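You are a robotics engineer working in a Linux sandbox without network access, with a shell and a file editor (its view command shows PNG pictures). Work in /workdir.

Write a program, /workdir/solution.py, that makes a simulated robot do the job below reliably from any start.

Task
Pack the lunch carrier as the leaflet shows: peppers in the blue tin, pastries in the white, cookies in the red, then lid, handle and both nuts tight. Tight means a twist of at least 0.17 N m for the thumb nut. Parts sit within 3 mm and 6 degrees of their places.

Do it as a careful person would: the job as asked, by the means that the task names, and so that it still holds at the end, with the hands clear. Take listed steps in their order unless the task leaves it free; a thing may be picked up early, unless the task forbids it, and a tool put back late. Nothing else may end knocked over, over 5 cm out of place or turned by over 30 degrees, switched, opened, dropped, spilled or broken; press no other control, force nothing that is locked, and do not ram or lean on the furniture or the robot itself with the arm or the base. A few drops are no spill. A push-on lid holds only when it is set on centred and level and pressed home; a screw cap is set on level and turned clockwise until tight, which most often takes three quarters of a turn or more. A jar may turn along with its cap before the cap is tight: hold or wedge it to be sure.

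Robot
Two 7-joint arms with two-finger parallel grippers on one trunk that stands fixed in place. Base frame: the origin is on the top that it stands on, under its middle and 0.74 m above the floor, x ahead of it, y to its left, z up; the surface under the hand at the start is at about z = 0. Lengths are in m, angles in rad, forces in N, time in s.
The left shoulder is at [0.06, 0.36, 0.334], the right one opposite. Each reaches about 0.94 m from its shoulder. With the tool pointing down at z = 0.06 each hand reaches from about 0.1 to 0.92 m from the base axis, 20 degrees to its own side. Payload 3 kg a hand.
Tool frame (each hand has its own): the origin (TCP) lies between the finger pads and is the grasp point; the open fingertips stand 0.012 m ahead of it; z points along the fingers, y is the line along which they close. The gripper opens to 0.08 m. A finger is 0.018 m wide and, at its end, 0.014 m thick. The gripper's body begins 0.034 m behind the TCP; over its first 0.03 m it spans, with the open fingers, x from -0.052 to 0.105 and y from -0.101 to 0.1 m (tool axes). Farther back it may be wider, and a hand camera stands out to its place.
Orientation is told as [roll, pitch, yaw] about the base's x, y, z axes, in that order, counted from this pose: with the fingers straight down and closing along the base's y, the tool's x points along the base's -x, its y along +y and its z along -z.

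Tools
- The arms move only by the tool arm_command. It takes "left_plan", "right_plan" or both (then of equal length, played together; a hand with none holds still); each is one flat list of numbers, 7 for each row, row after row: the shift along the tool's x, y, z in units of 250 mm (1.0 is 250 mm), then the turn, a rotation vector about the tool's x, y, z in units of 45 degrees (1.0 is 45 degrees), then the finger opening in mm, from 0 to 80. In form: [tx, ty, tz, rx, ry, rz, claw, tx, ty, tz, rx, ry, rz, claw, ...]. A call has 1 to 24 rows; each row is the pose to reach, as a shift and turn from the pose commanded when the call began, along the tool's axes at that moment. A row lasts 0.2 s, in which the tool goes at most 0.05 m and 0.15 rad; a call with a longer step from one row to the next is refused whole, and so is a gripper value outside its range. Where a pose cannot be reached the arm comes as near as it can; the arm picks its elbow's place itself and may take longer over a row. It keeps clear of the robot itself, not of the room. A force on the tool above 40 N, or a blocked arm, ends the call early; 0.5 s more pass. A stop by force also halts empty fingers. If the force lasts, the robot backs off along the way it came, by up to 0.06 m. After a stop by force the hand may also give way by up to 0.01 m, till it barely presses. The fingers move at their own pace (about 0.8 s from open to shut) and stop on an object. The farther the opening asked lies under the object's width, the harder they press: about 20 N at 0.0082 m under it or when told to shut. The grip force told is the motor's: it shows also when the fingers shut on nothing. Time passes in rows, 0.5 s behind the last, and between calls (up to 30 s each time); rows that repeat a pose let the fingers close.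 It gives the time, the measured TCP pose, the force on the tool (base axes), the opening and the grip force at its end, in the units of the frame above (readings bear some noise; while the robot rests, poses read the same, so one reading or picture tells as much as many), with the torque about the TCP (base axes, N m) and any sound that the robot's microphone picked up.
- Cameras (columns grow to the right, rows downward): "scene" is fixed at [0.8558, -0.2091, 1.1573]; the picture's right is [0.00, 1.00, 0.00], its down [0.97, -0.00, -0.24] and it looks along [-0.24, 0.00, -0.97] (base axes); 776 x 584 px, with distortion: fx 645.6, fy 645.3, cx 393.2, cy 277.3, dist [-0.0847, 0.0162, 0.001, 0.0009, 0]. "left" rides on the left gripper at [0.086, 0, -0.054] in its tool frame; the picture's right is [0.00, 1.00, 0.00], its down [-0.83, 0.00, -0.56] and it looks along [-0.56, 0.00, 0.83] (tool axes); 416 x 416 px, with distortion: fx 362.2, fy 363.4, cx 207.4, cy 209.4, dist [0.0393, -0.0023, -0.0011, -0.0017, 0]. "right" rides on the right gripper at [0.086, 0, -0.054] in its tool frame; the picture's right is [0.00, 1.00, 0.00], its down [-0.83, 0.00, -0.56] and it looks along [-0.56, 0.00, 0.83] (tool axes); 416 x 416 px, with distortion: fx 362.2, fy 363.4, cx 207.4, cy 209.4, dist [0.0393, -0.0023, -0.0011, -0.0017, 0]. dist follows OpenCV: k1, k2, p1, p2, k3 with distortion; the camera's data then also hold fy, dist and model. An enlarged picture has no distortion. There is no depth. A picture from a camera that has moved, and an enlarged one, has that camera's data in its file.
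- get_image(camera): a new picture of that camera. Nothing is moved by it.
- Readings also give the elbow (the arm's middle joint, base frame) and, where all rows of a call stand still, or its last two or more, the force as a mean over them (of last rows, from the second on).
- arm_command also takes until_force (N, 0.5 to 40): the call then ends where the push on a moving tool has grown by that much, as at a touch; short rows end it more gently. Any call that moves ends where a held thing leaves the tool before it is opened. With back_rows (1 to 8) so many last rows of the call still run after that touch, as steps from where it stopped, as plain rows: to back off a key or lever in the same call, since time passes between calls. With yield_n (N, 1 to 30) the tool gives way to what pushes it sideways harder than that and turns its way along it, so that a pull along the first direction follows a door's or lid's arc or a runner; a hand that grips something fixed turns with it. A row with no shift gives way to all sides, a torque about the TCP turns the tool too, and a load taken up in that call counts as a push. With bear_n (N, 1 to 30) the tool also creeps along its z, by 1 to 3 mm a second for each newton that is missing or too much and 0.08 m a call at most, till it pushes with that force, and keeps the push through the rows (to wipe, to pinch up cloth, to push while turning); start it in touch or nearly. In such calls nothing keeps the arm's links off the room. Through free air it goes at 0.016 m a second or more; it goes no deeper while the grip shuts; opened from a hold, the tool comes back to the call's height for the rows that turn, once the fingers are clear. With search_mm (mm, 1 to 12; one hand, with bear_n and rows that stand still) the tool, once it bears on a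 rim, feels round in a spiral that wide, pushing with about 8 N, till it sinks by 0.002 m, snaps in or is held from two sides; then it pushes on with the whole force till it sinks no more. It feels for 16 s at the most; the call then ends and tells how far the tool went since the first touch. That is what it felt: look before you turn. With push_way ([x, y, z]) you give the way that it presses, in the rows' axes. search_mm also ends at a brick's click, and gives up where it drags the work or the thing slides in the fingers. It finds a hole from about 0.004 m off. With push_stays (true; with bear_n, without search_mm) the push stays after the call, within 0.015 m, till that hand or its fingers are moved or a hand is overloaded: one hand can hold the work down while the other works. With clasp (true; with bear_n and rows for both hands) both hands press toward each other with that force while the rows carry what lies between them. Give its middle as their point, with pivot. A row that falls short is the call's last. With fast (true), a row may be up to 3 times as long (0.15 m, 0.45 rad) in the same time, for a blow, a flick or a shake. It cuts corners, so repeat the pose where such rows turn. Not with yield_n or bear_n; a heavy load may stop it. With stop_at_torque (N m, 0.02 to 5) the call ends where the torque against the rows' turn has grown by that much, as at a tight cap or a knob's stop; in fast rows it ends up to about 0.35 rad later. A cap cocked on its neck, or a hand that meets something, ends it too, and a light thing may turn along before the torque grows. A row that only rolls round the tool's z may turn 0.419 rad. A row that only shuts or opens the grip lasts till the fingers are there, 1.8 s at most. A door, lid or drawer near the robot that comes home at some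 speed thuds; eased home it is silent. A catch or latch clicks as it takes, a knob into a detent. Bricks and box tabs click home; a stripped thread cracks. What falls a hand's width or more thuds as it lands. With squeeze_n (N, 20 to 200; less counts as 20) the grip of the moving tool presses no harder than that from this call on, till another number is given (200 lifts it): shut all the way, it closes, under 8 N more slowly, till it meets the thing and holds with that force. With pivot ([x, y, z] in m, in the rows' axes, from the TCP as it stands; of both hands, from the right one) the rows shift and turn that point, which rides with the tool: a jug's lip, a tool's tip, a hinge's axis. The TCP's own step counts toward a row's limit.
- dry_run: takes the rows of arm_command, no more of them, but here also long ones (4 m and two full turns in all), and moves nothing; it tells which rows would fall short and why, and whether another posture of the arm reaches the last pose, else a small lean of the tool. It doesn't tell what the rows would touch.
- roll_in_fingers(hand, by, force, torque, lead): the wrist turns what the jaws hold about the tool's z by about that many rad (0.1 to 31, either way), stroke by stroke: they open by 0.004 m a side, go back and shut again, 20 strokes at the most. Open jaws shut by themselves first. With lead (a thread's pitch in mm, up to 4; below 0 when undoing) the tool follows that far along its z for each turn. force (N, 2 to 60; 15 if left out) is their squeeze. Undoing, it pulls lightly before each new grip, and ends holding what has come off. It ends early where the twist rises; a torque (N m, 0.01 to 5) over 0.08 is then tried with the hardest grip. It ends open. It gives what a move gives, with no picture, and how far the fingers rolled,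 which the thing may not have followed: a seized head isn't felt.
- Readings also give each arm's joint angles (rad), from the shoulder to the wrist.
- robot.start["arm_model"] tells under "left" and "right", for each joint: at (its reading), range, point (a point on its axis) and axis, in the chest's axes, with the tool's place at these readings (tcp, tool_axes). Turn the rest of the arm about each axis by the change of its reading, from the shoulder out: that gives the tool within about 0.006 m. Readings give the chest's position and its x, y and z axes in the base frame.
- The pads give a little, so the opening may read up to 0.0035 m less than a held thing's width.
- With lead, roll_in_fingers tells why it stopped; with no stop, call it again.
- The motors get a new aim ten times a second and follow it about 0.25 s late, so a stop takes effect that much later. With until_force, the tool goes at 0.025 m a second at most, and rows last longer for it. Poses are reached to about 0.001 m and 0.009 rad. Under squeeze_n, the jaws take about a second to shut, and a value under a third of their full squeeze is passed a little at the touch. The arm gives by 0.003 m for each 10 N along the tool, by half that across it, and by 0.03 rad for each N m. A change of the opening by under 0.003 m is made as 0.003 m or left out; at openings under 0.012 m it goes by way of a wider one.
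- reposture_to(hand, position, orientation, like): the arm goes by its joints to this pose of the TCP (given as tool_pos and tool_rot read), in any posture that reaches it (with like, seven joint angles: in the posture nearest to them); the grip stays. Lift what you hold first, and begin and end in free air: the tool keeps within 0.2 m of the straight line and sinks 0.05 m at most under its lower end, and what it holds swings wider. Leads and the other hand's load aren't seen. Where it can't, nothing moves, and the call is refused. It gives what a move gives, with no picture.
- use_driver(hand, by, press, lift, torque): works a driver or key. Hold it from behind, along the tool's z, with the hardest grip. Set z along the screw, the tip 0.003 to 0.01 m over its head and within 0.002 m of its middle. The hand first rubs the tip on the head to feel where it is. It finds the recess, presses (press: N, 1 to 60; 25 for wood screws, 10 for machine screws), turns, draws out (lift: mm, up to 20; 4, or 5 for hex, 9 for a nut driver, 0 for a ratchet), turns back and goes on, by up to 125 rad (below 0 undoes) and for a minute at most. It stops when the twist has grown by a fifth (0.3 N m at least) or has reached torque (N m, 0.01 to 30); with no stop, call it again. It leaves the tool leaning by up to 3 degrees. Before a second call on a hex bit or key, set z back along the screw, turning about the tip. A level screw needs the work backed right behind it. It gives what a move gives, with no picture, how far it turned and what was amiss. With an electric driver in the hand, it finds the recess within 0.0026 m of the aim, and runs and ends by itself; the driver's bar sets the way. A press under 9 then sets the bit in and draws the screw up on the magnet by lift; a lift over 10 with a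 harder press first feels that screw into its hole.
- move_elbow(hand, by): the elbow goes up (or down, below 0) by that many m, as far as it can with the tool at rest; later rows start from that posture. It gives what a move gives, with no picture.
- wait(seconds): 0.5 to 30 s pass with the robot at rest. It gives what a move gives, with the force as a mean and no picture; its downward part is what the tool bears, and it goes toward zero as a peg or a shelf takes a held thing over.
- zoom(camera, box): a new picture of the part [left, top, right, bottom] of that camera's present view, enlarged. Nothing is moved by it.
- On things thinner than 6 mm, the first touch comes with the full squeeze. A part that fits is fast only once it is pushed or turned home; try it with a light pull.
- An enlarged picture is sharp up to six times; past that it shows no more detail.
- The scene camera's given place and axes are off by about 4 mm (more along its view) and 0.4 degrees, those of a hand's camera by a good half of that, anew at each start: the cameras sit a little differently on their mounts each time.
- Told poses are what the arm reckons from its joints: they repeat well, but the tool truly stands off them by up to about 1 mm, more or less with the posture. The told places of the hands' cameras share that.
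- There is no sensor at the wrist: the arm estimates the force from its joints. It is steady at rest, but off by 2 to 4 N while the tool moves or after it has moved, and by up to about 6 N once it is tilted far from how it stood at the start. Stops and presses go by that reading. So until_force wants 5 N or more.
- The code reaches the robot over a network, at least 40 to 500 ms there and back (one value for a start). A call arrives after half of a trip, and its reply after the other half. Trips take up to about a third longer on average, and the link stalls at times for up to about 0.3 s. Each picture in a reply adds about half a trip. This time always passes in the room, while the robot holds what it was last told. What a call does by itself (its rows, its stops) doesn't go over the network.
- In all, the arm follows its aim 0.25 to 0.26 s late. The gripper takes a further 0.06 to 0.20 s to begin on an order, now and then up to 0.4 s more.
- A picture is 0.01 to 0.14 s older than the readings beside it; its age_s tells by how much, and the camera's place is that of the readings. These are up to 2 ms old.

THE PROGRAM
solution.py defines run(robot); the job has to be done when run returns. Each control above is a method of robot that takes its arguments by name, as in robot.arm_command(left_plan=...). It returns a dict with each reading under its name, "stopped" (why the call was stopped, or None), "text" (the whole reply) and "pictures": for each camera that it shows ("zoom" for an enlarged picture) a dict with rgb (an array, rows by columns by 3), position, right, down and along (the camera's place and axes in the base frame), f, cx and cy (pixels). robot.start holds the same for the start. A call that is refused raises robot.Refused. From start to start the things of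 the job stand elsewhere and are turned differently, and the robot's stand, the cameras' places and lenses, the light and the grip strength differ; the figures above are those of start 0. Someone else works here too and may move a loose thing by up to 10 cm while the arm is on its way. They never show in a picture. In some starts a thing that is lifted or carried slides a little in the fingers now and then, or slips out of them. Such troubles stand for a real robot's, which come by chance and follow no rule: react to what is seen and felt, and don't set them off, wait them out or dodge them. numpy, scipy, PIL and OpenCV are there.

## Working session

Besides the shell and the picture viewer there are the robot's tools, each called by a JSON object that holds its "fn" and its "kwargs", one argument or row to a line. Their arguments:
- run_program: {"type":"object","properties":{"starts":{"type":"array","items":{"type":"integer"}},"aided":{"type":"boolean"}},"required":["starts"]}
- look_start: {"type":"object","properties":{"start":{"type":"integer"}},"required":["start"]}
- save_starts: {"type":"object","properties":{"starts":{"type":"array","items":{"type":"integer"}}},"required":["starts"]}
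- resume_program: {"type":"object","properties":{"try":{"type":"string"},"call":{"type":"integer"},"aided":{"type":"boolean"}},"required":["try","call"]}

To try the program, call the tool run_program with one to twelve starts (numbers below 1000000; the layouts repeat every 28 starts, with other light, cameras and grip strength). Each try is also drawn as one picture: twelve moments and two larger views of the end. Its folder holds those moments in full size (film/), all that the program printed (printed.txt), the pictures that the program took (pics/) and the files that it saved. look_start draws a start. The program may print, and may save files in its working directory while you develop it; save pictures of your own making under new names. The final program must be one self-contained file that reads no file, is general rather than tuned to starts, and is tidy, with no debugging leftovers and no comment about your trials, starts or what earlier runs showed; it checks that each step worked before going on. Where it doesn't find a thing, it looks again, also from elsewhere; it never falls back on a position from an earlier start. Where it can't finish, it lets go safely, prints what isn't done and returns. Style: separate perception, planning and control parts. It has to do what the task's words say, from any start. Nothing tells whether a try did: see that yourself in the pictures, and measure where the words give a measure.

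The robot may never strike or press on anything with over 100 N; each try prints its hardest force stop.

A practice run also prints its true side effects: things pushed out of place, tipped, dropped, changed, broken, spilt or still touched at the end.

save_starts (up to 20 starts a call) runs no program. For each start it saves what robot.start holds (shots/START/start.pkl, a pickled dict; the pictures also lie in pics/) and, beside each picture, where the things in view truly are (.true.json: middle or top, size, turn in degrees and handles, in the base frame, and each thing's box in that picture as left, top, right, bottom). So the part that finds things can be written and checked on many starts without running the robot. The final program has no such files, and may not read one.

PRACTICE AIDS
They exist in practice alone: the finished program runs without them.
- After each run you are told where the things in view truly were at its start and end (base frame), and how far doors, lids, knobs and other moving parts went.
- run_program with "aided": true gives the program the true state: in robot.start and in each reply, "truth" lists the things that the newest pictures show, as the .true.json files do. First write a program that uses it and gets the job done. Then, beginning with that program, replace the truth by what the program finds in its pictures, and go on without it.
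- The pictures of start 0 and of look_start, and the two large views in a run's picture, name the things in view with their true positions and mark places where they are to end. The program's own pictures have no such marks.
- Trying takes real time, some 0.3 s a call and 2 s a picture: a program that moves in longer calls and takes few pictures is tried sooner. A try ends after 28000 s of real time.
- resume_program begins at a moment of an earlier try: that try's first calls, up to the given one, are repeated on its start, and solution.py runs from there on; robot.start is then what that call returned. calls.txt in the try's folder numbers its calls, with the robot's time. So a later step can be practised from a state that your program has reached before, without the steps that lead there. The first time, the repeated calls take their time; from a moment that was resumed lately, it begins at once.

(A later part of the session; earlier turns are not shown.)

```bash
cd /workdir; cat src/a_geometry.py
```

```text
"""Pack the lunch carrier in the order that its leaflet shows.

The file has five parts: geometry (poses and the shapes of the parts and of the hand), perception
(pictures to poses), planning (poses to grips), control (grips to arm commands) and the job itself.
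Lengths are in metres and angles in radians; the tables of shapes are written in millimetres.
"""
import itertools
from dataclasses import dataclass, replace
from functools import cached_property, lru_cache, partial

import cv2
import numpy as np
from scipy.linalg import block_diag
from scipy.spatial import ConvexHull
from scipy.spatial.transform import Rotation

# ======================================================================================================
# Geometry
# ======================================================================================================

MM = 0.001
DEG = np.pi / 180
X, Y, Z = np.eye(3)
DOWN = np.diag([-1.0, 1.0, -1.0])  # the tool's axes with the fingers straight down


def turn(axis, angle=1.0):
    return Rotation.from_rotvec(np.asarray(axis, float) * angle).as_matrix()


def turn_vector(rotation):
    return Rotation.from_matrix(rotation).as_rotvec()


def unit(vector):
    return vector / np.maximum(np.linalg.norm(vector, axis=-1, keepdims=True), 1e-12)


def wrap(angle, period=2 * np.pi):
    return (angle + period / 2) % period - period / 2


def bearing(vector):
    return float(np.arctan2(vector[1], vector[0]))


def angle_between(a, b):
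    return float(np.arccos(np.clip(unit(a) @ unit(b), -1, 1)))


def angle_about(axis, a, b):
    """The angle from direction a to direction b, both across the axis."""
    return float(np.arctan2(axis @ np.cross(a, b), a @ b))


def shortest_turn(a, b):
    """The rotation that takes direction a to direction b."""
    axis = np.cross(a, b)
    return turn(unit(axis) if np.linalg.norm(axis) > 1e-9 else X, angle_between(a, b))


class Pose:
    """A rigid placement: position p and rotation R."""

    def __init__(self, p=(0.0, 0.0, 0.0), R=None):
        self.p = np.array(p, float)
        self.R = np.eye(3) if R is None else np.array(R, float)

    def __matmul__(self, other):
        return Pose(self.p + self.R @ other.p, self.R @ other.R)

    def __call__(self, points):
        return np.asarray(points) @ self.R.T + self.p

    def inverse(self):
        return Pose(-self.R.T @ self.p, self.R.T)

    def shifted(self, shift):
        return Pose(self.p + shift, self.R)

    def raised(self, height):
        return self.shifted(Z * height)

    def turned(self, rotation):
        return Pose(self.p, rotation @ self.R)

    def spun(self, angle):
        """Turned about its own z."""
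        return Pose(self.p, self.R @ turn(Z, angle))

    def toward(self, other, share):
        swing = turn_vector(self.R.T @ other.R)
        return Pose(self.p + share * (other.p - self.p), self.R @ turn(swing, share))

    def gap(self, other):
        """Distance and angle to another pose."""
        return np.linalg.norm(other.p - self.p), np.linalg.norm(turn_vector(self.R.T @ other.R))

    def levelled(self, z):
        """Standing flat at a height."""
        return Pose((*self.p[:2], z), turn(Z, self.yaw))

    @property
    def yaw(self):
        return float(np.arctan2(self.R[1, 0] - self.R[0, 1], self.R[0, 0] + self.R[1, 1]))

    @property
    def tilt(self):
        return angle_between(self.R[:, 2], Z)


def circle(radius, z, x=0.0, count=48):
    a = np.linspace(0, 2 * np.pi, count, endpoint=False)
    return np.c_[x + radius * np.cos(a), radius * np.sin(a), np.full(count, float(z))] * MM


class Solid:
    """A convex piece. With a floor it is a cup, open at its top: what lies inside is seen through the opening."""

    def __init__(self, points, coarse=None, floor=None, drawn=True, paint=None):
        self.points, self.coarse = points, points if coarse is None else coarse
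        self.planes = np.unique(ConvexHull(self.coarse).equations.round(5), axis=0)
        self.middle = (self.points.min(0) + self.points.max(0)) / 2
        self.radius = np.linalg.norm(self.points - self.middle, axis=1).max()
        self.floor, self.drawn, self.paint = floor, drawn, paint

    def moved(self, pose):
        floor = None if self.floor is None else self.floor + pose.p[2] / MM
        return Solid(pose(self.points), pose(self.coarse), floor, self.drawn, self.paint)

    def distance(self, points):
        """A lower bound of each point's distance from the piece; negative inside."""
        return (points @ self.planes[:, :3].T + self.planes[:, 3]).max(1)

    @cached_property
    def skin(self):
        """Points all over the surface; of a cup, round the inside of its rim too and not over its opening."""
        spacing = 4 * MM if self.radius < 0.15 else 12 * MM
        spans = [np.linspace(a, b, int((b - a) / spacing) + 2) for a, b in zip(self.points.min(0), self.points.max(0))]
        grid = np.stack(np.meshgrid(*spans), -1).reshape(-1, 3)
        heights = grid @ self.planes[:, :3].T + self.planes[:, 3]
        depth = heights.max(1, keepdims=True)
        points = (grid - depth * self.planes[heights.argmax(1), :3])[np.abs(depth[:, 0]) < spacing / 2]
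        points = np.vstack([points, self.points[::1 + len(self.points) // 100]])
        if self.floor is not None:
            rim = circle(TIN_INSIDE, self.points[:, 2].max() / MM, count=120)
            points = np.vstack([points[np.hypot(points[:, 0], points[:, 1]) > TIN_INSIDE * MM], rim])
        return points

    def hides(self, points, eye, margin):
        """Which points are hidden from the eye by the piece, grown by the margin."""
        rays = unit(eye - points)
        near = np.linalg.norm(np.cross(self.middle - points, rays), axis=1) < self.radius + abs(margin)
        hidden = np.zeros(len(points), bool)
        if near.any():
            height = points[near] @ self.planes[:, :3].T + self.planes[:, 3] - margin
            rate = rays[near] @ self.planes[:, :3].T
            reach = -height / np.where(np.abs(rate) < 1e-9, 1e-9, rate)
            enter = np.where(rate < -1e-9, reach, 0.0).max(1)
            exits = np.where(rate >= -1e-9, reach, np.inf)
            leave = np.minimum(exits.min(1), np.linalg.norm(eye - points[near], axis=1))
            through = enter < leave
            if self.floor is not None:
                by_the_top = self.planes[exits.argmin(1), 2] > 0.99
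                rim = points[near] + rays[near] * leave[:, None]
                in_opening = np.hypot(rim[:, 0], rim[:, 1]) < TIN_INSIDE * MM
                through &= ~(by_the_top & in_opening & (np.hypot(points[near, 0], points[near, 1]) < TIN_OUTSIDE * MM))
            hidden[near] = through
        return hidden


def lathe(profile, x=0.0, **options):
    """A convex solid of revolution from (radius, z) pairs."""
    facets = 32 if max(r for r, _ in profile) > 40 else 16
    return Solid(np.vstack([circle(r, z, x, 64) for r, z in profile]),
                 np.vstack([circle(r, z, x, facets) for r, z in profile]), **options)


def corners(xs, ys, zs):
    return np.array(list(itertools.product(xs, ys, zs)), float) * MM


def ring(radius, z, x=0.0):
    """A round edge as points and their tangents."""
    points = circle(radius, z, x, int(np.clip(radius * 2.5, 16, 72)))
    return points, unit(np.roll(points, -1, 0) - np.roll(points, 1, 0))


def line(start, end, count):
    start, end = np.array(start) * MM, np.array(end) * MM
    shares = (np.arange(count)[:, None] + 0.5) / count
    return start + shares * (end - start), np.tile(unit(end - start), (count, 1))


@dataclass
class Shape:
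    """What a part looks like: convex pieces, whose outlines show, and sharp edges."""
    solids: list
    edges: list
    centre: np.ndarray
    radius: float
    round: bool = True
    foot: float = 0.0  # the radius, in millimetres, of a base that is not drawn

    @cached_property
    def skin(self):
        return np.vstack([solid.skin for solid in self.solids])


ROD_X, ROD_TOP = 70.0, 165.0
TIN_OUTSIDE, TIN_INSIDE, TIN_FOOT, TIN_FLOOR, DIVIDER_TOP = 57.0, 54.6, 6.0, 6.0, 15.0
TIN_HEIGHT = {'blue tin': 56.0, 'white tin': 44.0, 'red tin': 36.0}
LUG_TOP, LUG_BOTTOM = 10.0, 16.0  # below the tin's rim
MAT_TOP = 8.0
SIDES = (-1, 1)


def tin_shape(height, crossed, paint):
    solids = [lathe([(TIN_OUTSIDE, TIN_FOOT), (TIN_OUTSIDE, height - 0.2)], floor=TIN_FLOOR, paint=paint),
              Solid(corners((-1.4, 1.4), (-53, 53), (TIN_FLOOR, DIVIDER_TOP)), drawn=False)]
    if crossed:
        solids.append(Solid(corners((-53, 53), (-1.4, 1.4), (TIN_FLOOR, DIVIDER_TOP)), drawn=False))
    edges = [ring(TIN_OUTSIDE, height - 0.2)]
    for side in SIDES:
        solids.append(lathe([(9, height - LUG_BOTTOM), (9, height - LUG_TOP)], side * ROD_X))
        edges += [ring(radius, height - LUG_TOP, side * ROD_X) for radius in (3.8, 8.8)]
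    return Shape(solids, edges, np.array([0, 0, height - 10]) * MM, 80 * MM, round=False, foot=53)


def frame_shape():
    solids = [lathe([(57, 0), (57, 9.3)], floor=4.3, paint='pale')]
    for side in SIDES:
        solids.append(Solid(corners((side * 56, side * 79.5), (-8.75, 8.75), (0, 4))))
        solids.append(lathe([(3, 8), (3, ROD_TOP - 1.5), (2, ROD_TOP)], side * ROD_X))
    return Shape(solids, [ring(57, 9.3)], np.array([0, 0, 75]) * MM, 115 * MM, round=False)


def lid_shape():
    solids = [lathe([(57, 6.3), (57, 8.3), (40, 12.4), (12, 14.3)], paint='red'),
              lathe([(13, 17.3), (13, 25.8), (12.6, 26.3)], paint='steel')]
    return Shape(solids, [ring(12.8, 26.2)], np.array([0, 0, 12]) * MM, 58 * MM, foot=53)


def handle_shape():
    grip = np.vstack([circle(r, x, count=16) for r, x in ((6, -25.7), (7.75, -13), (7.75, 13), (6, 25.7))])
    solids = [Solid(corners((-63.5, 63.5), (-10, 10), (0, 3.8)), paint='steel'),
              Solid(grip @ turn(Y, np.pi / 2).T + Z * 36.2 * MM, paint='wood')]
    edges = []
    for side in SIDES:
        solids.append(lathe([(9, 0), (9, 3.8)], side * ROD_X))
        solids.append(lathe([(2, 4), (2, 32)], side * 34))
        edges.append(ring(3.7, 3.8, side * ROD_X))
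    return Shape(solids, edges, np.array([0, 0, 14]) * MM, 80 * MM, round=False)


def round_shape(profiles, paints, edges=()):
    solids = [lathe(profile, paint=paint) for profile, paint in zip(profiles, paints)]
    top = max(z for profile in profiles for _, z in profile)
    radius = max(np.hypot(r, z - top / 2) for profile in profiles for r, z in profile)
    return Shape(solids, [ring(r, z) for r, z in edges], Z * top / 2 * MM, radius * MM)


def mat_shape(depth, width):
    solid = Solid(corners((-depth / 2, depth / 2), (-width / 2, width / 2), (0, MAT_TOP)), paint='pale')
    return Shape([solid], [], solid.middle, solid.radius, round=False)


def leaflet_shape():
    """A sheet that leans back on its stand, with the origin at the middle of its foot."""
    stand = Solid(np.vstack([corners((0, -200), (-211, 211), (0,)), corners((-150,), (-211, 211), (260,))]),
                  drawn=False, paint='paper')
    edges = [line((0, -211, 0), (0, 211, 0), 50)] + [line((0, 211 * side, 0), (-86, 211 * side, 150), 25) for side in SIDES]
    return Shape([stand], edges, np.array([-25, 0, 20]) * MM, stand.radius, round=False)


SHAPES = {
    'frame': frame_shape(),
    'lid': lid_shape(),
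    'handle': handle_shape(),
    'blue tin': tin_shape(TIN_HEIGHT['blue tin'], True, 'blue'),
    'white tin': tin_shape(TIN_HEIGHT['white tin'], False, 'pale'),
    'red tin': tin_shape(TIN_HEIGHT['red tin'], True, 'red'),
    'pepper': round_shape([[(11, 0), (18.2, 6), (19.6, 27), (15.75, 37)], [(13.6, 37), (12, 40), (4, 41.4)]],
                          ['green', 'red']),
    'pastry': round_shape([[(20.7, 0), (22.8, 2), (24.4, 6), (24.5, 17.5), (23.3, 19.8), (18, 21.2)]], ['baked']),
    'cookie': round_shape([[(14, 0), (17.8, 2.2), (19.85, 4.3), (19.85, 10.7), (16, 16), (6, 19.3)], [(4.5, 19), (4, 21), (1, 22)]],
                          ['baked', None]),
    'nut': round_shape([[(12.3, 0), (12.3, 12)]], ['brass'], [(12.2, 12), (3.2, 12)]),
    'food mat': mat_shape(300, 330),
    'tin mat': mat_shape(300, 370),
    'leaflet': leaflet_shape(),
}
MATS = ('food mat', 'tin mat')
FIXTURES = (*MATS, 'leaflet')
FOODS = ('pepper', 'pastry', 'cookie')
FALLEN_TILT = {'pepper': 86 * DEG, 'nut': 90 * DEG, 'handle': 94 * DEG}  # how the parts that can fall over come to lie
PARTS = {'blue tin': 1, 'pepper': 4, 'white tin': 1, 'pastry': 2, 'red tin': 1, 'cookie': 4, 'lid': 1, 'handle': 1, 'nut': 2}


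@dataclass(eq=False)
class Body:
    """A part at a pose."""
    kind: str
    pose: Pose
    quality: float = 0.0
    shape: Shape = None

    def __post_init__(self):
        self.shape = self.shape or SHAPES[self.kind]

    @property
    def centre(self):
        return self.pose(self.shape.centre)

    @property
    def skin(self):
        return self.pose(self.shape.skin)

    @property
    def fallen(self):
        return self.pose.tilt > 50 * DEG

    def distance(self, points):
        local = self.pose.inverse()(np.atleast_2d(points))
        return np.min([solid.distance(local) for solid in self.shape.solids], axis=0)

    def at(self, pose):
        return Body(self.kind, pose, self.quality, self.shape)


def united(first, *others):
    """Bodies that stand on one another, as one body with the pose of the first."""
    pieces = [(body.shape, first.pose.inverse() @ body.pose) for body in (first, *others)]
    solids = [solid.moved(pose) for shape, pose in pieces for solid in shape.solids]
    edges = [(pose(points), tangents @ pose.R.T) for shape, pose in pieces for points, tangents in shape.edges]
    return Body(first.kind, first.pose, shape=replace(first.shape, solids=solids, edges=edges))


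# The hand in its tool frame: z along the fingers, y along their travel.
FINGER_TIP = 12 * MM
CAMERA_AT = np.array([86, 0, -54]) * MM
CAMERA_TILT = np.arctan2(0.563, 0.8264)
CAMERA = Pose(CAMERA_AT, turn(Y, -CAMERA_TILT) @ turn(Z, np.pi / 2))  # columns: right, down, along
FINGER = [Solid(corners((-9, 9), (0, 14.5), (12, -6))),
          Solid(np.vstack([corners((-9.5, 9.5), (4, 15.5), (-5,)), corners((-10.5, 10.5), (8, 22), (-16,)),
                           corners((-10.5, 10.5), (10, 27.5), (-26, -34))]))]
CAMERA_HOUSING = Solid(CAMERA(corners((-14, 14), (-14, 14), (-27, -1))))
HAND = [
    Solid(np.vstack([corners((-19, 19), (-102, 102), (-34,)), corners((-21, 21), (-102, 102), (-106,)),
                     corners((-32, 32), (-18, 18), (-92, -106))])),
    Solid(corners((-53, -28), (-17, 17), (-41, -78))),
    Solid(np.vstack([corners((28,), (-6, 6), (-85, -98)), corners((90,), (-6, 6), (-60, -73))])),
    lathe([(45, -106), (45, -165), (52, -190), (52, -290)]),
    Solid(corners((-26, 26), (-102, 102), (-106, -148))),
    CAMERA_HOUSING,
]


def hand_pieces(tool, opening):
    """The hand's convex pieces, each with its pose."""
    places = [tool @ Pose(side * opening / 2 * Y, np.diag([side, side, 1.0])) for side in SIDES]
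    return list(itertools.product(FINGER, places)) + [(piece, tool) for piece in HAND]


@lru_cache(maxsize=32)
def hand_skin(opening):
    """Points all over the hand, in its tool frame."""
    return np.vstack([pose(piece.skin) for piece, pose in hand_pieces(Pose(), opening)])


UPPER_ARM, FOREARM, ELBOW_OFFSET = 316 * MM, 384 * MM, 82.5 * MM  # the elbow stands off the axes of both links
WRIST_BACK, WRIST_OFFSET = 207 * MM, 88 * MM  # the forearm's end: behind the TCP, and off the tool's axis
JOINT_RANGES = np.array([  # the parts that are used: the elbow and the wrist are never stretched out straight
    (-2.83, 1.35), (-1.69, 1.69), (-2.83, 2.83), (0.85, 3.0), (-1.9, 1.9), (0.08, 3.09), (-3.6, 2.03)])
JOINT_EASE = np.array([0.3, 0.3, 0.3, 0.2, 0.3, 0.3, 0.3])  # how far from its ends a joint is at ease
EASY_REACH = 0.69  # from the shoulder to the forearm's end
WRIST_MIDDLE = JOINT_RANGES[6].mean()
FOREARM_BULGE = np.array([  # the forearm bulges toward the robot's middle: back from its end, and sideways
    (0, 0), (0, 40), (0, 82), (80, 70), (160, 50), (240, 25)]) * MM
LINK_BALL = np.vstack([circle(55 * np.sin(a), -55 * np.cos(a), count=24) for a in np.linspace(0.1, np.pi / 2, 6)])


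def corner(side, other, opposite):
    """A triangle's angle between two of its sides."""
    return np.arccos(np.clip((side ** 2 + other ** 2 - opposite ** 2) / (2 * side * other), -1, 1))


class Posture:
    """An arm with its tool at a pose and its elbow up. The left arm (sign 1) is the mirror image of the right one."""

    def __init__(self, shoulder, sign, tool):
        axis, back = tool.R[:, 2], tool(-Z * WRIST_BACK)
        upper, lower = np.hypot([UPPER_ARM, FOREARM], ELBOW_OFFSET)
        offset, forearm = np.zeros(3), unit(back - shoulder)
        for share in (1, 1, 0.7, 0.7, 0.7, 0.7):
            offset = unit(offset + share * (unit(forearm - forearm @ axis * axis) - offset))
            span = back - WRIST_OFFSET * offset - shoulder
            length, ahead = np.linalg.norm(span), unit(span * (1, 1, 0))
            slope = np.arcsin(span[2] / length)
            rise = slope + corner(length, upper, lower) + np.arctan(ELBOW_OFFSET / UPPER_ARM)
            fall = slope - corner(length, lower, upper) - np.arctan(ELBOW_OFFSET / FOREARM)
            forearm = np.cos(fall) * ahead + np.sin(fall) * Z
        self.tool, self.shoulder, self.wrist, self.forearm = tool, shoulder, shoulder + span, forearm
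        self.upper_arm = np.cos(rise) * ahead + np.sin(rise) * Z
        self.elbow = shoulder + UPPER_ARM * self.upper_arm + ELBOW_OFFSET * (np.sin(rise) * ahead - np.cos(rise) * Z)
        self.elbow_axis, wrist_axis = np.array([-ahead[1], ahead[0], 0]), np.cross(offset, axis)
        self.forearm_ends = [(self.wrist, -sign * wrist_axis)]
        if forearm @ axis > np.cos(0.4):  # a nearly straight wrist may also stay on the shoulder's side
            self.forearm_ends.append((back - WRIST_OFFSET * unit(ahead - ahead @ axis * axis), -sign * self.elbow_axis))
        twist = sign * angle_about(forearm, wrist_axis, self.elbow_axis)
        roll = sign * angle_about(axis, -tool.R[:, 0], offset)
        self.joints = np.array([-sign * bearing(ahead), np.pi / 2 - rise, 0, rise - fall, twist,
                                np.arctan2(forearm @ offset, forearm @ axis), WRIST_MIDDLE + wrap(roll - WRIST_MIDDLE)])

    @property
    def skin(self):
        """Points on the underside of the links. The more the hand leans, the lower they may hang."""
        middles = [self.shoulder + np.outer(np.linspace(0.3, 1, 5) * UPPER_ARM, self.upper_arm),
                   self.elbow + np.outer((-55 * MM, 0, 55 * MM), self.elbow_axis),
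                   self.wrist - np.outer(np.linspace(0.1, 1, 7) * FOREARM, self.forearm),
                   *(end + FOREARM_BULGE @ (-self.forearm, sideways) for end, sideways in self.forearm_ends)]
        return (np.vstack(middles)[:, None] + LINK_BALL).reshape(-1, 3) - Z * 30 * MM * np.hypot(*self.tool.R[:2, 2])

    @property
    def eased(self):
        """The tool's pose, drawn toward the shoulder if the arm has to stretch for it."""
        span = self.wrist - self.shoulder
        return self.tool.shifted(-unit(span * (1, 1, 0)) * max(0.0, np.linalg.norm(span) - EASY_REACH))

    @property
    def strain(self):
        """A charge, comparable to seconds, for joints near their ends and for reaching in front of the other shoulder."""
        slack = np.minimum(self.joints - JOINT_RANGES[:, 0], JOINT_RANGES[:, 1] - self.joints)
        across = max(0.0, -np.sign(self.shoulder[1]) * self.tool.p[1] - 0.27)
        return np.inf if slack.min() < 0 else 30 * np.maximum(0, JOINT_EASE - slack).sum() + 250 * across
```

```bash
cd /workdir; cat src/b_fit.py
```

```text
# ======================================================================================================
# Perception: pictures, and the fitting of known shapes to their edges
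# ======================================================================================================

class View:
    """One picture with its camera. `blinds` are placed solids that may hide what is looked for."""

    def __init__(self, picture, mount=None, blinds=()):
        self.rgb = np.asarray(picture['rgb'])
        axes = np.c_[picture['right'], picture['down'], picture['along']]
        self.told = Pose(picture['position'], Rotation.from_matrix(axes).as_matrix())
        self.mount = mount or Pose()
        self.focal = np.array([picture['f'], picture.get('fy', picture['f'])], float)
        self.middle = np.array([picture['cx'], picture['cy']], float)
        self.lens = np.array(picture.get('dist', np.zeros(5)), float)
        self.size = np.array(self.rgb.shape[1::-1])
        self.blinds = list(blinds)
        self.slip = np.zeros(3)
        red, green, blue = cv2.split(cv2.GaussianBlur(self.rgb.astype(np.float32), (0, 0), 0.8))
        self.tones = cv2.merge([(red + green + blue) / 3, 1.6 * (red - green), 1.6 * ((red + green) / 2 - blue)])

    @property
    def camera(self):
        return (self.told @ self.mount).shifted(self.slip)

    def project(self, points):
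        local = self.camera.inverse()(np.atleast_2d(points))
        x, y = np.clip(local[:, :2] / np.maximum(local[:, 2:], 1e-3), -2, 2).T
        k1, k2, p1, p2, _ = self.lens
        r2 = x * x + y * y
        grow = 1 + k1 * r2 + k2 * r2 * r2
        bent = np.c_[x * grow + 2 * p1 * x * y + p2 * (r2 + 2 * x * x),
                     y * grow + p1 * (r2 + 2 * y * y) + 2 * p2 * x * y]
        return bent * self.focal + self.middle

    def rays(self, pixels):
        matrix = np.array([[self.focal[0], 0, self.middle[0]], [0, self.focal[1], self.middle[1]], [0, 0, 1]])
        flat = cv2.undistortPoints(np.array(pixels, float).reshape(-1, 1, 2), matrix, self.lens)[:, 0]
        return unit(np.c_[flat, np.ones(len(flat))] @ self.camera.R.T)

    def on_plane(self, pixels, z):
        rays, eye = self.rays(pixels), self.camera.p
        return eye + rays * (z - eye[2]) / np.minimum(rays[:, 2:], -1e-3)

    def scale(self, point):
        """Pixels per metre at a point."""
        return self.focal[0] / max((point - self.camera.p) @ self.camera.R[:, 2], 0.02)

    @cached_property
    def free_area(self):
        """A mask of the picture without its border and its blinds."""
        mask = np.pad(np.ones(self.size[::-1] - 6, np.uint8), 3)
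        for solid, pose, _ in self.blinds:
            if self.camera.inverse()(pose(solid.points))[:, 2].min() > 0.01:
                hull = cv2.convexHull(self.project(pose(solid.points)).astype(np.int32))
                cv2.fillConvexPoly(mask, hull, 0)
        return cv2.erode(mask, np.ones((9, 9)))

    def inside(self, pixels, border=3):
        return ((pixels > border) & (pixels < self.size - 1 - border)).all(1)

    def sees(self, points, blinds=()):
        """Which points lie in the picture and are not hidden."""
        points = np.atleast_2d(points)
        seen, eye = self.inside(self.project(points)), self.camera.p
        for solid, pose, margin in itertools.chain(self.blinds, blinds):
            back = pose.inverse()
            seen &= ~solid.hides(back(points), back(eye), margin)
        return seen


def sample(image, pixels):
    pixels = np.asarray(pixels, np.float32)
    return cv2.remap(image, pixels[..., 0], pixels[..., 1], cv2.INTER_LINEAR, borderMode=cv2.BORDER_REPLICATE)


def blinds_of(bodies, margin=0.7 * MM):
    return [(solid, body.pose, margin) for body in bodies for solid in body.shape.solids]


def outline(view, points):
    """Evenly spaced points on the outline of a convex piece, with the outline's direction."""
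    pixels = view.project(points)
    order = cv2.convexHull(pixels.astype(np.float32), returnPoints=False)[:, 0]
    order = np.append(order, order[0])
    run = np.r_[0, np.cumsum(np.linalg.norm(np.diff(pixels[order], axis=0), axis=1))]
    count = int(np.clip(run[-1] / 4, 12, 110))
    stations = (np.arange(count) + 0.5) * run[-1] / count
    leg = np.clip(np.searchsorted(run, stations) - 1, 0, len(order) - 2)
    share = ((stations - run[leg]) / np.maximum(run[leg + 1] - run[leg], 1e-9))[:, None]
    start, end = points[order[leg]], points[order[leg + 1]]
    return start + share * (end - start), unit(end - start)


def contours(view, body, blinds=()):
    """The visible contour points of a body and their normals in the picture."""
    solids = body.shape.solids
    curves = [outline(view, body.pose(solid.points)) for solid in solids if solid.drawn]
    curves += [(body.pose(points), tangents @ body.pose.R.T) for points, tangents in body.shape.edges]
    points, tangents = (np.vstack(part) for part in zip(*curves))
    lifted = points + unit(view.camera.p - points) * 2.5 * MM
    seen = view.sees(lifted, [(solid, body.pose, -0.35 * MM) for solid in solids] + list(blinds))
    points, tangents = points[seen], tangents[seen]
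    run = unit(view.project(points + tangents * 1e-4) - view.project(points))
    return points, np.c_[run[:, 1], -run[:, 0]]


def edge_peaks(view, pixels, normals, reach):
    """Along each normal, the offsets and strengths (0 to 1) of the clearest edges within reach."""
    step = max(1.0, reach / 16)
    offsets = np.arange(-reach - 2 * step, reach + 2.01 * step, step)
    along = np.c_[-normals[:, 1], normals[:, 0]][:, None]
    spots = pixels[:, None] + offsets[None, :, None] * normals[:, None]
    profile = sum(sample(view.tones, spots + side * 1.5 * along) for side in (-1, 0, 1)) / 3
    slope = np.linalg.norm(profile[:, 2:] - profile[:, :-2], axis=2) / (profile[:, 1:-1, 0] + 50)
    before, here, after = slope[:, :-2], slope[:, 1:-1], slope[:, 2:]
    strength = np.where((here >= before) & (here > after), here ** 2 / (here ** 2 + 0.11 ** 2), 0)
    fine = 0.5 * (before - after) / np.minimum(before - 2 * here + after, -1e-9)
    best = np.argsort(-strength * np.exp(-0.5 * (offsets[2:-2] / reach) ** 2), axis=1)[:, :4]
    rows = np.arange(len(pixels))[:, None]
    return offsets[2:-2][best] + step * np.clip(fine[rows, best], -1, 1), strength[rows, best]


def belief(shifts, turns, axes=np.eye(3)):
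    """How firmly a pose is known, from its spreads in millimetres and degrees along and about some axes."""
    spreads = np.broadcast_to(shifts, 3) * MM, np.broadcast_to(turns, 3) * DEG
    return block_diag(*(axes @ np.diag(spread ** -2.0) @ axes.T for spread in spreads))


LOOSE = belief(5, 10)
RESTING = belief((20, 20, 0.02), (0.01, 0.01, 20))  # flat on its support, anywhere
STANDING = belief((2.5, 2.5, 0.02), (0.01, 0.01, 1.5))  # flat on its support, about where it was last seen
MOUNTED, FIXED = belief(2, 0.3), belief(1e-4, 1e-5)
PRESENT, CERTAIN = 0.38, 0.5  # the least quality of a fit that counts: for an expected pose, and for any pose
EDGE_NOISE = 2.0  # pixels; neighbouring samples share their errors, so this is set high


def fit(bodies, views, beliefs, reach=4 * MM, scenery=(), calibrate=False, nudge=()):
    """Move the bodies until their contours lie on the pictures' edges. Returns the merit of the outcome.

    `beliefs` tells for each body how firmly its present pose is known. Each view may slip off its told place a little;
    with `calibrate`, the mount of the camera that took them is fitted too. `nudge` offsets the start of the search.
    Each body's quality is set to the share of its contour that found an edge.
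    """
    starts = [Pose(body.centre, body.pose.R) for body in bodies]
    first_view, first_mount = 6 * len(bodies), 6 * len(bodies) + 3 * len(views)
    slip = (0.4 if calibrate else 1.2) * MM
    prior = block_diag(*beliefs, np.eye(3 * len(views)) / slip ** 2, MOUNTED if calibrate else FIXED)

    def offsets():
        moves = [np.r_[body.centre - start.p, turn_vector(body.pose.R @ start.R.T)] for body, start in zip(bodies, starts)]
        mount = np.r_[views[0].mount.p, turn_vector(views[0].mount.R)] * calibrate
        return np.concatenate(moves + [view.slip for view in views] + [mount])

    def move(change):
        for b, body in enumerate(bodies):
            rotation = turn(change[6 * b + 3:6 * b + 6]) @ body.pose.R
            body.pose = Pose(body.centre + change[6 * b:6 * b + 3] - rotation @ body.shape.centre, rotation)
        for v, view in enumerate(views):
            view.slip = view.slip + change[first_view + 3 * v:first_view + 3 * v + 3]
            if calibrate:
                view.mount = view.mount @ Pose(change[first_mount:first_mount + 3], turn(change[first_mount + 3:]))

    move(np.r_[nudge, np.zeros(len(prior) - len(nudge))] - offsets() * (np.arange(len(prior)) >= first_view))
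    for narrowing in (1.0, 0.5, 0.25, 0.1):
        marks = []
        for (b, body), (v, view) in itertools.product(enumerate(bodies), enumerate(views)):
            others = blinds_of([other for other in (*bodies, *scenery) if other is not body])
            points, normals = contours(view, body, others)
            if len(points) > 5:
                span = max(3.0, reach * narrowing * view.scale(body.centre))
                pixels = view.project(points)
                peaks, strengths = edge_peaks(view, pixels, normals, span)
                targets = (pixels * normals).sum(1)[:, None] + peaks
                marks.append((b, v, body.pose.inverse()(points), normals, targets, strengths, span))
        for tightening in (0.6, 0.45, 0.33):
            normal_matrix, pull, support = prior.copy(), -prior @ offsets(), np.zeros((len(bodies), 2))
            for b, v, local, normals, targets, strengths, span in marks:
                body, view = bodies[b], views[v]
                points, camera = body.pose(local), view.camera
                misses = targets - (view.project(points) * normals).sum(1)[:, None]
                likely = strengths * np.exp(-0.5 * (misses / (span * tightening)) ** 2)
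                miss = (likely * misses).sum(1) / (likely.sum(1) + 1e-9)
                weight = likely.sum(1) / (likely.sum(1) + 0.25) / max(EDGE_NOISE, span * tightening) ** 2
                seen = camera.inverse()(points)
                slope = np.c_[normals, -(normals * seen[:, :2]).sum(1) / seen[:, 2]] * view.focal[0] / seen[:, 2:]
                world = slope @ camera.R.T
                jacobian = np.c_[world, np.cross(points - body.centre, world), -world, -slope, -np.cross(seen, slope)]
                if body.shape.round:
                    jacobian[:, 3:6] -= np.outer(jacobian[:, 3:6] @ body.pose.R[:, 2], body.pose.R[:, 2])
                slots = np.r_[6 * b + np.arange(6), first_view + 3 * v + np.arange(3), first_mount + np.arange(6)]
                normal_matrix[np.ix_(slots, slots)] += jacobian.T @ (jacobian * weight[:, None])
                pull[slots] += jacobian.T @ (weight * miss)
                tolerance = max(1.2, 0.4 * MM * view.scale(body.centre))
                support[b] += (strengths * np.exp(-0.5 * (misses / tolerance) ** 2)).max(1).sum(), len(points)
            move(np.linalg.solve(normal_matrix, pull))
    for body, (found, sought) in zip(bodies, support):
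        body.quality = found / max(sought, 25)
    return sum(body.quality for body in bodies) - 0.003 * offsets() @ prior @ offsets()


def fit_well(bodies, views, beliefs, reach=4 * MM, scenery=(), calibrate=False):
    """Fit from several starts and keep the best outcome, since a contour may lock on to a neighbouring edge."""
    poses, nudges = [body.pose for body in bodies], [()]
    for b, (body, firmness) in enumerate(zip(bodies, beliefs)):
        for block, step in ((np.s_[:3], 4 * MM), (np.s_[3:], 5 * DEG))[:1 if body.shape.round else 2]:
            values, axes = np.linalg.eigh(firmness[block, block])
            nudges += [np.r_[np.zeros(6 * b + (block.start or 0)), side * step * axis]
                       for value, axis in zip(values, axes.T) if value ** -0.5 > 0.39 * step for side in SIDES]

    def merit(nudge):
        for body, pose in zip(bodies, poses):
            body.pose = pose
        return fit(bodies, views, beliefs, reach, scenery, calibrate, nudge)

    merit(max(nudges, key=merit))
```

```bash
cd /workdir; cat src/c_find.py
```

```text
# ======================================================================================================
# Perception: finding the parts on the table
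# ======================================================================================================

PAINTS = {  # ranges of hue, in degrees, and of saturation
    'blue': (195, 265, 0.2, 1), 'red': (-20, 17, 0.4, 1), 'green': (50, 110, 0.35, 1), 'baked': (17, 52, 0.48, 1),
    'brass': (26, 65, 0.33, 1), 'wood': (5, 40, 0.3, 1), 'paper': (-30, 70, 0, 0.33),
    'pale': (-90, 270, 0, 0.33), 'steel': (-90, 270, 0, 0.38),
}
PAINT_SHARE = {'green': 0.45, 'brass': 0.4}  # a pepper's filling and a nut's glare hide much of their colour
SHADED = 0.7  # the least that a colour match counts for close under the hand, whose shadow changes the colours
CELL = 2 * MM
REACH_LOW, REACH_HIGH = np.array([0.1, -0.85]), np.array([0.85, 0.65])  # the part of the table that is searched
OVERHEAD = View({'rgb': np.zeros((700, 700, 3), np.uint8), 'position': 5 * Z, 'right': Y, 'down': X, 'along': -Z,
                 'f': 5000, 'cx': 350, 'cy': 350})


def has_paint(colours, paint):
    low, high, dull, vivid = PAINTS[paint]
    hue, saturation, _ = cv2.split(cv2.cvtColor(colours.astype(np.float32) / 255, cv2.COLOR_RGB2HSV))
    return ((hue - low) % 360 <= high - low) & (dull <= saturation) & (saturation <= vivid)


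def paint_match(body, views, scenery=()):
    """From 0 to 1, whether the body's main piece shows in its colour, and some of each smaller one does too."""
    blinds = blinds_of([body], -0.35 * MM) + blinds_of([other for other in scenery if other is not body])
    match = 1.0
    for number, solid in enumerate(body.shape.solids):
        if not solid.paint:
            continue
        points, hits = body.pose(solid.skin[::len(solid.skin) // 90 + 1]), []
        for view in views:
            if number:
                seen = points[view.sees(points)]
            else:
                inset = points + 0.07 * (body.pose(solid.middle) - points)
                seen = inset[view.sees(inset + unit(view.camera.p - inset) * (0.1 * solid.radius + MM), blinds)]
            if len(seen):
                hits += list(has_paint(sample(view.rgb, view.project(seen)[None]), solid.paint)[0])
        share = np.mean(hits) if hits else 0.5
        match *= 0.65 + 0.35 * min(1, share / 0.08) if number else min(1, share / PAINT_SHARE.get(solid.paint, 0.7))
    return match


def edge_support(body, views, reach=3 * MM):
    """The share of the body's contour that has an edge near it."""
    strengths = [np.zeros(1)]
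    for view in views:
        points, normals = contours(view, body)
        if len(points):
            span = max(2.0, reach * view.scale(body.centre))
            offsets, peaks = edge_peaks(view, view.project(points), normals, span)
            strengths.append((peaks * np.exp(-0.5 * (offsets / span) ** 2)).max(1))
    return np.concatenate(strengths).mean()


def lug_support(tin, views, scenery=()):
    """The share of the contour of a tin's lugs that lies on an edge. Only they tell how the tin is turned."""
    strengths = [np.zeros(10)]
    for view in views:
        points, normals = contours(view, tin, blinds_of(scenery))
        on_lug = tin.shape.solids[0].distance(tin.pose.inverse()(points)) > 2 * MM
        if on_lug.any():
            span = max(1.2, 0.6 * MM * view.scale(tin.centre))
            offsets, peaks = edge_peaks(view, view.project(points[on_lug]), normals[on_lug], 2.5 * span)
            strengths.append((peaks * np.exp(-0.5 * (offsets / span) ** 2)).max(1))
    return np.concatenate(strengths).mean()


def turned_right(body, views, scenery=()):
    return body.kind not in TIN_HEIGHT or lug_support(body, views, scenery) > 0.25


def shows(body, views, scenery=(), least_paint=0.0):
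    """Whether a fitted body is really there, by its edges and its colours."""
    return body.quality * max(least_paint, paint_match(body, views, scenery)) > PRESENT


class Chart:
    """What some views show in level planes, on one grid."""

    def __init__(self, views):
        self.views = views
        seen = np.vstack([view.on_plane(view.size * [(0, 0), (0, 1), (1, 0), (1, 1)], 0)[:, :2] for view in views])
        low, high = np.maximum(seen.min(0), REACH_LOW), np.minimum(seen.max(0), REACH_HIGH)
        self.grid = np.stack(np.mgrid[low[0]:high[0]:CELL, low[1]:high[1]:CELL], -1)
        self.layers = {}

    def layer(self, z):
        """Each cell's edge, as its strength and twice the angle of its normal, and its colour in each view."""
        z = round(z / (4 * MM)) * 4 * MM
        if z not in self.layers:
            points = np.c_[self.grid.reshape(-1, 2), np.full(self.grid[..., 0].size, z)]
            edges, count, colours = 0j, 0.0, []
            for view in self.views:
                pixels = view.project(points).reshape(self.grid.shape)
                tones, free = sample(view.tones, pixels), sample(view.free_area, pixels) > 0
                slope = (cv2.Sobel(tones, -1, 0, 1) + 1j * cv2.Sobel(tones, -1, 1, 0)) / 4 / (tones[..., :1] + 50)
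                square = (slope ** 2).sum(2)
                edges, count = edges + free * square / (np.abs(square) + 0.11 ** 2), count + free
                colours.append((sample(view.rgb, pixels), free))
            self.layers[z] = (edges / np.maximum(count, 1.3)).astype(np.complex64), colours
        return self.layers[z]

    def response(self, body):
        """How well the outline of a body that stands at the origin matches, for each shift of it."""
        points, normals = contours(OVERHEAD, body)
        height = np.median(points[:, 2])
        level = np.abs(points[:, 2] - height) < 18 * MM
        phases = (normals[level, 1] + 1j * normals[level, 0]) ** 2
        weights = 1 / np.maximum((np.abs(phases[:, None] - phases) < 0.8).mean(1), 0.15)  # rare directions tell most
        cells = np.round(points[level, :2] / CELL).astype(int)
        half = np.abs(cells).max()
        kernel = np.zeros((2 * half + 1,) * 2, np.complex64)
        np.add.at(kernel, tuple((cells + half).T), phases * weights / weights.sum())
        edges = self.layer(height)[0]
        return sum(cv2.filter2D(part(edges), -1, part(kernel), borderType=cv2.BORDER_CONSTANT) for part in (np.real, np.imag))

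    def painted(self, body):
        """The cells round which the body's main colour shows."""
        solid = body.shape.solids[0]
        colours = self.layer(np.median(contours(OVERHEAD, body)[0][:, 2]))[1]
        shown = np.any([has_paint(colour, solid.paint) & free for colour, free in colours], axis=0)
        return cv2.blur(shown.astype(np.float32), (int(1.5 * min(solid.radius, 0.06) / CELL),) * 2) > 0.12

    def spots(self, sketches, count, known=()):
        """The best places at which one of the sketches matches, each with the sketches' order of merit there."""
        responses = np.array([self.response(sketch) for sketch in sketches])
        best = responses.max(0)
        peaks = np.argwhere((best == cv2.dilate(best, np.ones((15, 15)))) & (best > 0.1) & self.painted(sketches[0]))
        spots = [(np.r_[self.grid[peak], 0], np.argsort(-responses[(slice(None), *peak)]))
                 for peak in sorted(map(tuple, peaks), key=lambda peak: -best[peak])]
        middle = sketches[0].centre
        free = (spot for spot in spots if all(body.distance(middle + spot[0])[0] > 0 for body in known))
        return list(itertools.islice(free, count))


def rest_height(body, mats):
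    """How far the body must rise to rest on the table and the mats."""
    points = np.vstack([body.skin, body.pose(circle(body.shape.foot, 0))])
    ground = np.zeros(len(points))
    for mat in mats:
        ground[mat.distance(np.c_[points[:, :2], np.full(len(points), MAT_TOP / 2 * MM)]) < 0] = MAT_TOP * MM
    return (ground - points[:, 2]).max()


def mat_edge(body, mats):
    """The direction of a mat's edge that the body may have tipped over; None if there is no such edge."""
    for mat in mats:
        local = mat.pose.inverse()(body.centre)
        beyond = np.abs(local[:2]) - mat.shape.solids[0].points.max(0)[:2]
        if 0 < beyond.max() < body.shape.radius:
            return np.cross(Z, mat.pose.R[:, beyond.argmax()] * np.sign(local[beyond.argmax()]))
    return None


def at_rest(body, mats):
    """The body as it would lie at its place: upright things stand flat, or tip over a mat's edge."""
    def dropped(rotation):
        trial = body.at(Pose(body.centre - rotation @ body.shape.centre, rotation))
        return trial.at(trial.pose.raised(rest_height(trial, mats)))

    if body.fallen:
        level = unit(np.cross(Z, body.pose.R[:, 2]))
        return dropped(turn(level, FALLEN_TILT.get(body.kind, np.pi / 2) - body.pose.tilt) @ body.pose.R)
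    upright, edge = shortest_turn(body.pose.R[:, 2], Z) @ body.pose.R, mat_edge(body, mats)
    leans = [np.eye(3)] if edge is None else [turn(edge, angle) for angle in np.arange(0, 40, 1.5) * DEG]
    return min((dropped(lean @ upright) for lean in leans), key=lambda trial: trial.centre[2])


def refit(body, views, mats, scenery=(), reach=6 * MM, least_paint=0.0):
    """The body, fitted to the views as a thing that lies on the table or, with `mats` None, as high and as tilted
    as it is. Its quality covers edges and colours."""
    for span in (reach, 2.5 * MM):
        body = body.at(body.pose) if mats is None else at_rest(body, mats)
        flat = body.pose.tilt < 0.5 * DEG and mat_edge(body, mats or ()) is None
        sway = 0.02 if flat else min(8, 3 * MM / body.shape.radius / DEG)
        fit([body], views, [belief((20, 20, 0.05 + sway / 6), (sway, sway, 20))], span, scenery)
    body.quality *= max(least_paint, paint_match(body, views, scenery))
    return body


def attitudes(kind):
    """The ways in which a part may lie on the table."""
    def spun(first, last, step, tipped=np.eye(3)):
        return [turn(Z, yaw * DEG) @ tipped for yaw in np.arange(first, last, step)]

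    if kind in FIXTURES:
        return spun(-14, 15, 2)
    if kind == 'pepper':
        return spun(0, 1, 1) + spun(0, 360, 30, turn(Y, FALLEN_TILT[kind]))
    if kind == 'nut':
        return spun(0, 1, 1) + spun(0, 180, 20, turn(Y, FALLEN_TILT[kind]))
    if kind == 'handle':
        return spun(0, 180, 5) + spun(0, 360, 5, turn(X, FALLEN_TILT[kind]))
    return spun(0, 180, 7.5) if kind == 'frame' else spun(0, 1, 1)


def seeing(views, body):
    return [view for view in views if view.sees(body.skin[::25]).mean() > (0.1 if body.kind in FIXTURES else 0.5)]


def likeness(body, views):
    return edge_support(body, views) * paint_match(body, views)


def doubted(body, views):
    """A nut seldom lies on its side, and all its rings then match any one straight edge. Its outline has to bear it out."""
    if body.kind == 'nut' and body.fallen:
        bare = Body(body.kind, body.pose, shape=replace(body.shape, edges=[]))
        body.quality *= 0.75 * min(1, edge_support(bare, views, MM) / 0.7) ** 2
    return body


def settle(guess, views, mats):
    """Fit a guess; then, with its middle known, try the other ways in which it may lie there."""
    body = refit(guess, views, mats)
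    if body.kind in TIN_HEIGHT:
        rivals = [body.at(body.pose.spun(angle)) for angle in np.arange(0, 180, 2) * DEG]
        return refit(max(rivals, key=lambda rival: lug_support(rival, views)), views, mats, reach=2.5 * MM)
    rivals = [body.at(Pose(body.centre - rotation @ body.shape.centre, rotation)) for rotation in attitudes(body.kind)]
    rivals = sorted(rivals, key=lambda rival: -likeness(rival, views))[:3] if len(rivals) > 1 else []
    fitted = [body] + [refit(rival, views, mats) for rival in rivals]
    return max((doubted(body, views) for body in fitted), key=lambda body: body.quality)


def candidates(chart, kind, count, mats, known):
    """Fitted guesses of where things of a kind lie."""
    sketches = [Body(kind, Pose(-rotation @ SHAPES[kind].centre, rotation)) for rotation in attitudes(kind)]
    raised = MAT_TOP / 2 * MM if mats else 0
    sketches = [sketch.at(sketch.pose.raised(rest_height(sketch, []) + raised)) for sketch in sketches]
    oblong = kind in (*FIXTURES, 'handle')  # these match at many places along any straight edge
    shortlist = []
    for shift, order in chart.spots(sketches, 40 if oblong else 3 * count + 3, known):
        guesses = [sketches[k].at(sketches[k].pose.shifted(shift)) for k in order[:2 if oblong else None]]
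        views = seeing(chart.views, guesses[0])
        if views and paint_match(guesses[0], views) > 0.25:
            for guess in guesses:
                guess.quality = likeness(guess, views)
            shortlist.append((sorted(guesses, key=lambda guess: -guess.quality), views))
    shortlist.sort(key=lambda entry: -entry[0][0].quality)
    return [max((refit(guess, views, mats) for guess in guesses), key=lambda body: body.quality) if oblong
            else settle(guesses[0], views, mats) for guesses, views in shortlist[:count + 3]]


def overlap(a, b):
    return min(a.distance(b.centre)[0], b.distance(a.centre)[0]) < 0 or np.linalg.norm(a.centre - b.centre) < 20 * MM


def find(views, wanted, mats=(), known=(), phantoms=()):
    """Bodies for the wanted kinds, each given with its count. Where guesses compete, the better one wins."""
    chart, found = Chart(views), []
    guesses = [(body, count) for kind, count in wanted.items() if count
               for body in candidates(chart, kind, count, mats, known)]
    for body, count in sorted(guesses, key=lambda guess: -guess[0].quality):
        rivals = (*known, *found, *(other for other in phantoms if other.kind == body.kind))
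        free = not any(overlap(body, other) for other in rivals)
        if free and body.quality > PRESENT and sum(other.kind == body.kind for other in found) < count:
            found.append(body)
    return found


def find_leaflet(views, mats):
    """The leaflet, or None. Its foot is a straight edge that no mat accounts for; slid along that, its ends are found."""
    def merit(guess):
        clear = all(mat.distance(guess.skin).min() > 8 * MM for mat in mats)
        return clear and likeness(guess, views)

    sketches = [Body('leaflet', Pose(R=rotation)) for rotation in attitudes('leaflet')]
    guesses = [Body('leaflet', sketches[order[0]].pose.shifted(shift)) for shift, order in Chart(views).spots(sketches, 80)]
    if not any(map(merit, guesses)):
        return None
    foot = refit(max(guesses, key=merit), views, ())
    slid = [foot.at(foot.pose @ Pose(Y * shift)) for shift in np.arange(-0.3, 0.3, 4 * MM)]
    found = refit(max(slid, key=merit), views, ())
    return found if found.quality > PRESENT else None


def find_again(views, part, whole):
    """The pose of a part of the carrier, wherever the whole of it has been moved to; None if it is not seen."""
    sketches = [Pose(Z * part.pose.p[2], rotation) for rotation in attitudes('frame')]
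    guesses = []
    for shift, _ in Chart(views).spots([part.at(sketches[0])], 5):
        placed = [whole.at(sketch.shifted(shift)) for sketch in sketches]
        showing = seeing(views, part.at(placed[0].pose))
        if showing and paint_match(part.at(placed[0].pose), showing) > 0.25:
            guess = max(placed, key=lambda body: edge_support(body, showing))
            for reach in (6 * MM, 2.5 * MM):
                fit([guess], showing, [RESTING], reach)
            guesses.append((guess.quality * paint_match(part.at(guess.pose), showing), guess.pose))
    quality, pose = max(guesses, key=lambda entry: entry[0], default=(0, None))
    return pose if quality > PRESENT else None


def find_lodged(views, kind, place, carrier):
    """A part that has come to rest on the carrier, in or near a place, at any slant; None if there is none."""
    shape, chance = SHAPES[kind], np.random.default_rng(0)
    guesses = [Body(kind, place)]
    for spread in np.repeat((0.1, 0.3, 1.0), (60, 200, 600 if shape.radius < 0.04 else 0)):
        rotation = turn(chance.normal(size=3) * spread * (1.0 if shape.radius < 0.04 else 0.5)) @ place.R
        shift = chance.normal(size=3) * spread * (0.025, 0.025, 0.015)
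        guesses.append(Body(kind, Pose(place(shape.centre) + (*shift[:2], abs(shift[2])) - rotation @ shape.centre, rotation)))
    packed = [body for body in carrier if body.kind == kind]
    scored = [(edge_support(guess, views) * paint_match(guess, views, carrier), guess) for guess in guesses
              if not any(overlap(guess, body) for body in packed)]
    shortlist = guesses[:1] + [guess for _, guess in sorted(scored, key=lambda entry: -entry[0])[:8]]
    for guess in shortlist:
        for reach in (6 * MM, 2.5 * MM):
            fit([guess], views, [LOOSE], reach, carrier)
        guess.quality *= paint_match(guess, views, carrier)
    found = [guess for guess in shortlist if guess.quality > CERTAIN and guess.centre[2] > place(shape.centre)[2] - 5 * MM
             and not any(overlap(guess, body) for body in packed)]
    return max(found, key=lambda guess: guess.quality, default=None)


class Table:
    """What is known of the things on the table. The carrier is its frame, followed by what has been packed."""

    def __init__(self):
        self.fixtures, self.loose, self.carrier = [], [], []
        self.phantoms = []  # parts that were thought to be seen, but weren't there at a closer look

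    @property
    def mats(self):
        return [body for body in self.fixtures if body.kind in MATS]

    @property
    def frame(self):
        return self.carrier[0]

    @property
    def top(self):
        """The topmost tin of the carrier, or its bare frame."""
        return [body for body in self.carrier if body is self.frame or body.kind in TIN_HEIGHT][-1]

    def bodies(self, but=None):
        return [body for body in self.fixtures + self.loose + self.carrier if body is not but]

    def whole(self, part, but=None):
        """The carrier without its food, as one body with the pose of one of its parts."""
        return united(part, *(body for body in self.carrier if body.kind not in FOODS and body not in (part, but)))

    def lodges(self, body):
        """Whether a loose part rests on the carrier and not on the table."""
        return np.linalg.norm((body.centre - self.frame.centre)[:2]) < TIN_OUTSIDE * MM or body.centre[2] > 70 * MM

    def follow(self, part, pose):
        """Slide and turn the carrier on the table, so that one of its parts comes to the pose."""
        rotation = turn(Z, wrap(pose.yaw - part.pose.yaw, np.pi))
        change = Pose((pose.p - rotation @ part.pose.p) * (1, 1, 0), rotation)
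        for body in self.carrier:
            body.pose = change @ body.pose

    def locate_fixtures(self, views):
        """Find the mats and the leaflet, unless they are known. Returns whether all of them are."""
        if len(self.fixtures) < len(FIXTURES):
            self.fixtures = find(views, dict.fromkeys(MATS, 1))
            self.fixtures += filter(None, [find_leaflet(views, self.mats)])
        return len(self.fixtures) == len(FIXTURES)

    def locate_carrier(self, views):
        """Find the carrier. Returns whether it was found."""
        top = self.top if self.carrier else Body('frame', Pose())
        pose = find_again(views, top, self.whole(top))
        if pose and self.carrier:
            self.follow(top, pose)
        elif pose:
            self.carrier = [top.at(pose.levelled(0))]
        return bool(pose)

    def locate_parts(self, views):
        """Find the parts that lie on the table. Returns whether all parts are accounted for."""
        lodged = [body for body in self.loose if self.lodges(body)]
        wanted = {kind: count - sum(body.kind == kind for body in self.carrier + lodged) for kind, count in PARTS.items()}
        known = self.carrier + lodged + [body for body in self.fixtures if body.kind == 'leaflet']
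        self.loose = lodged + find(views, wanted, self.mats, known, self.phantoms)
        return len(self.loose) - len(lodged) == sum(wanted.values())
```

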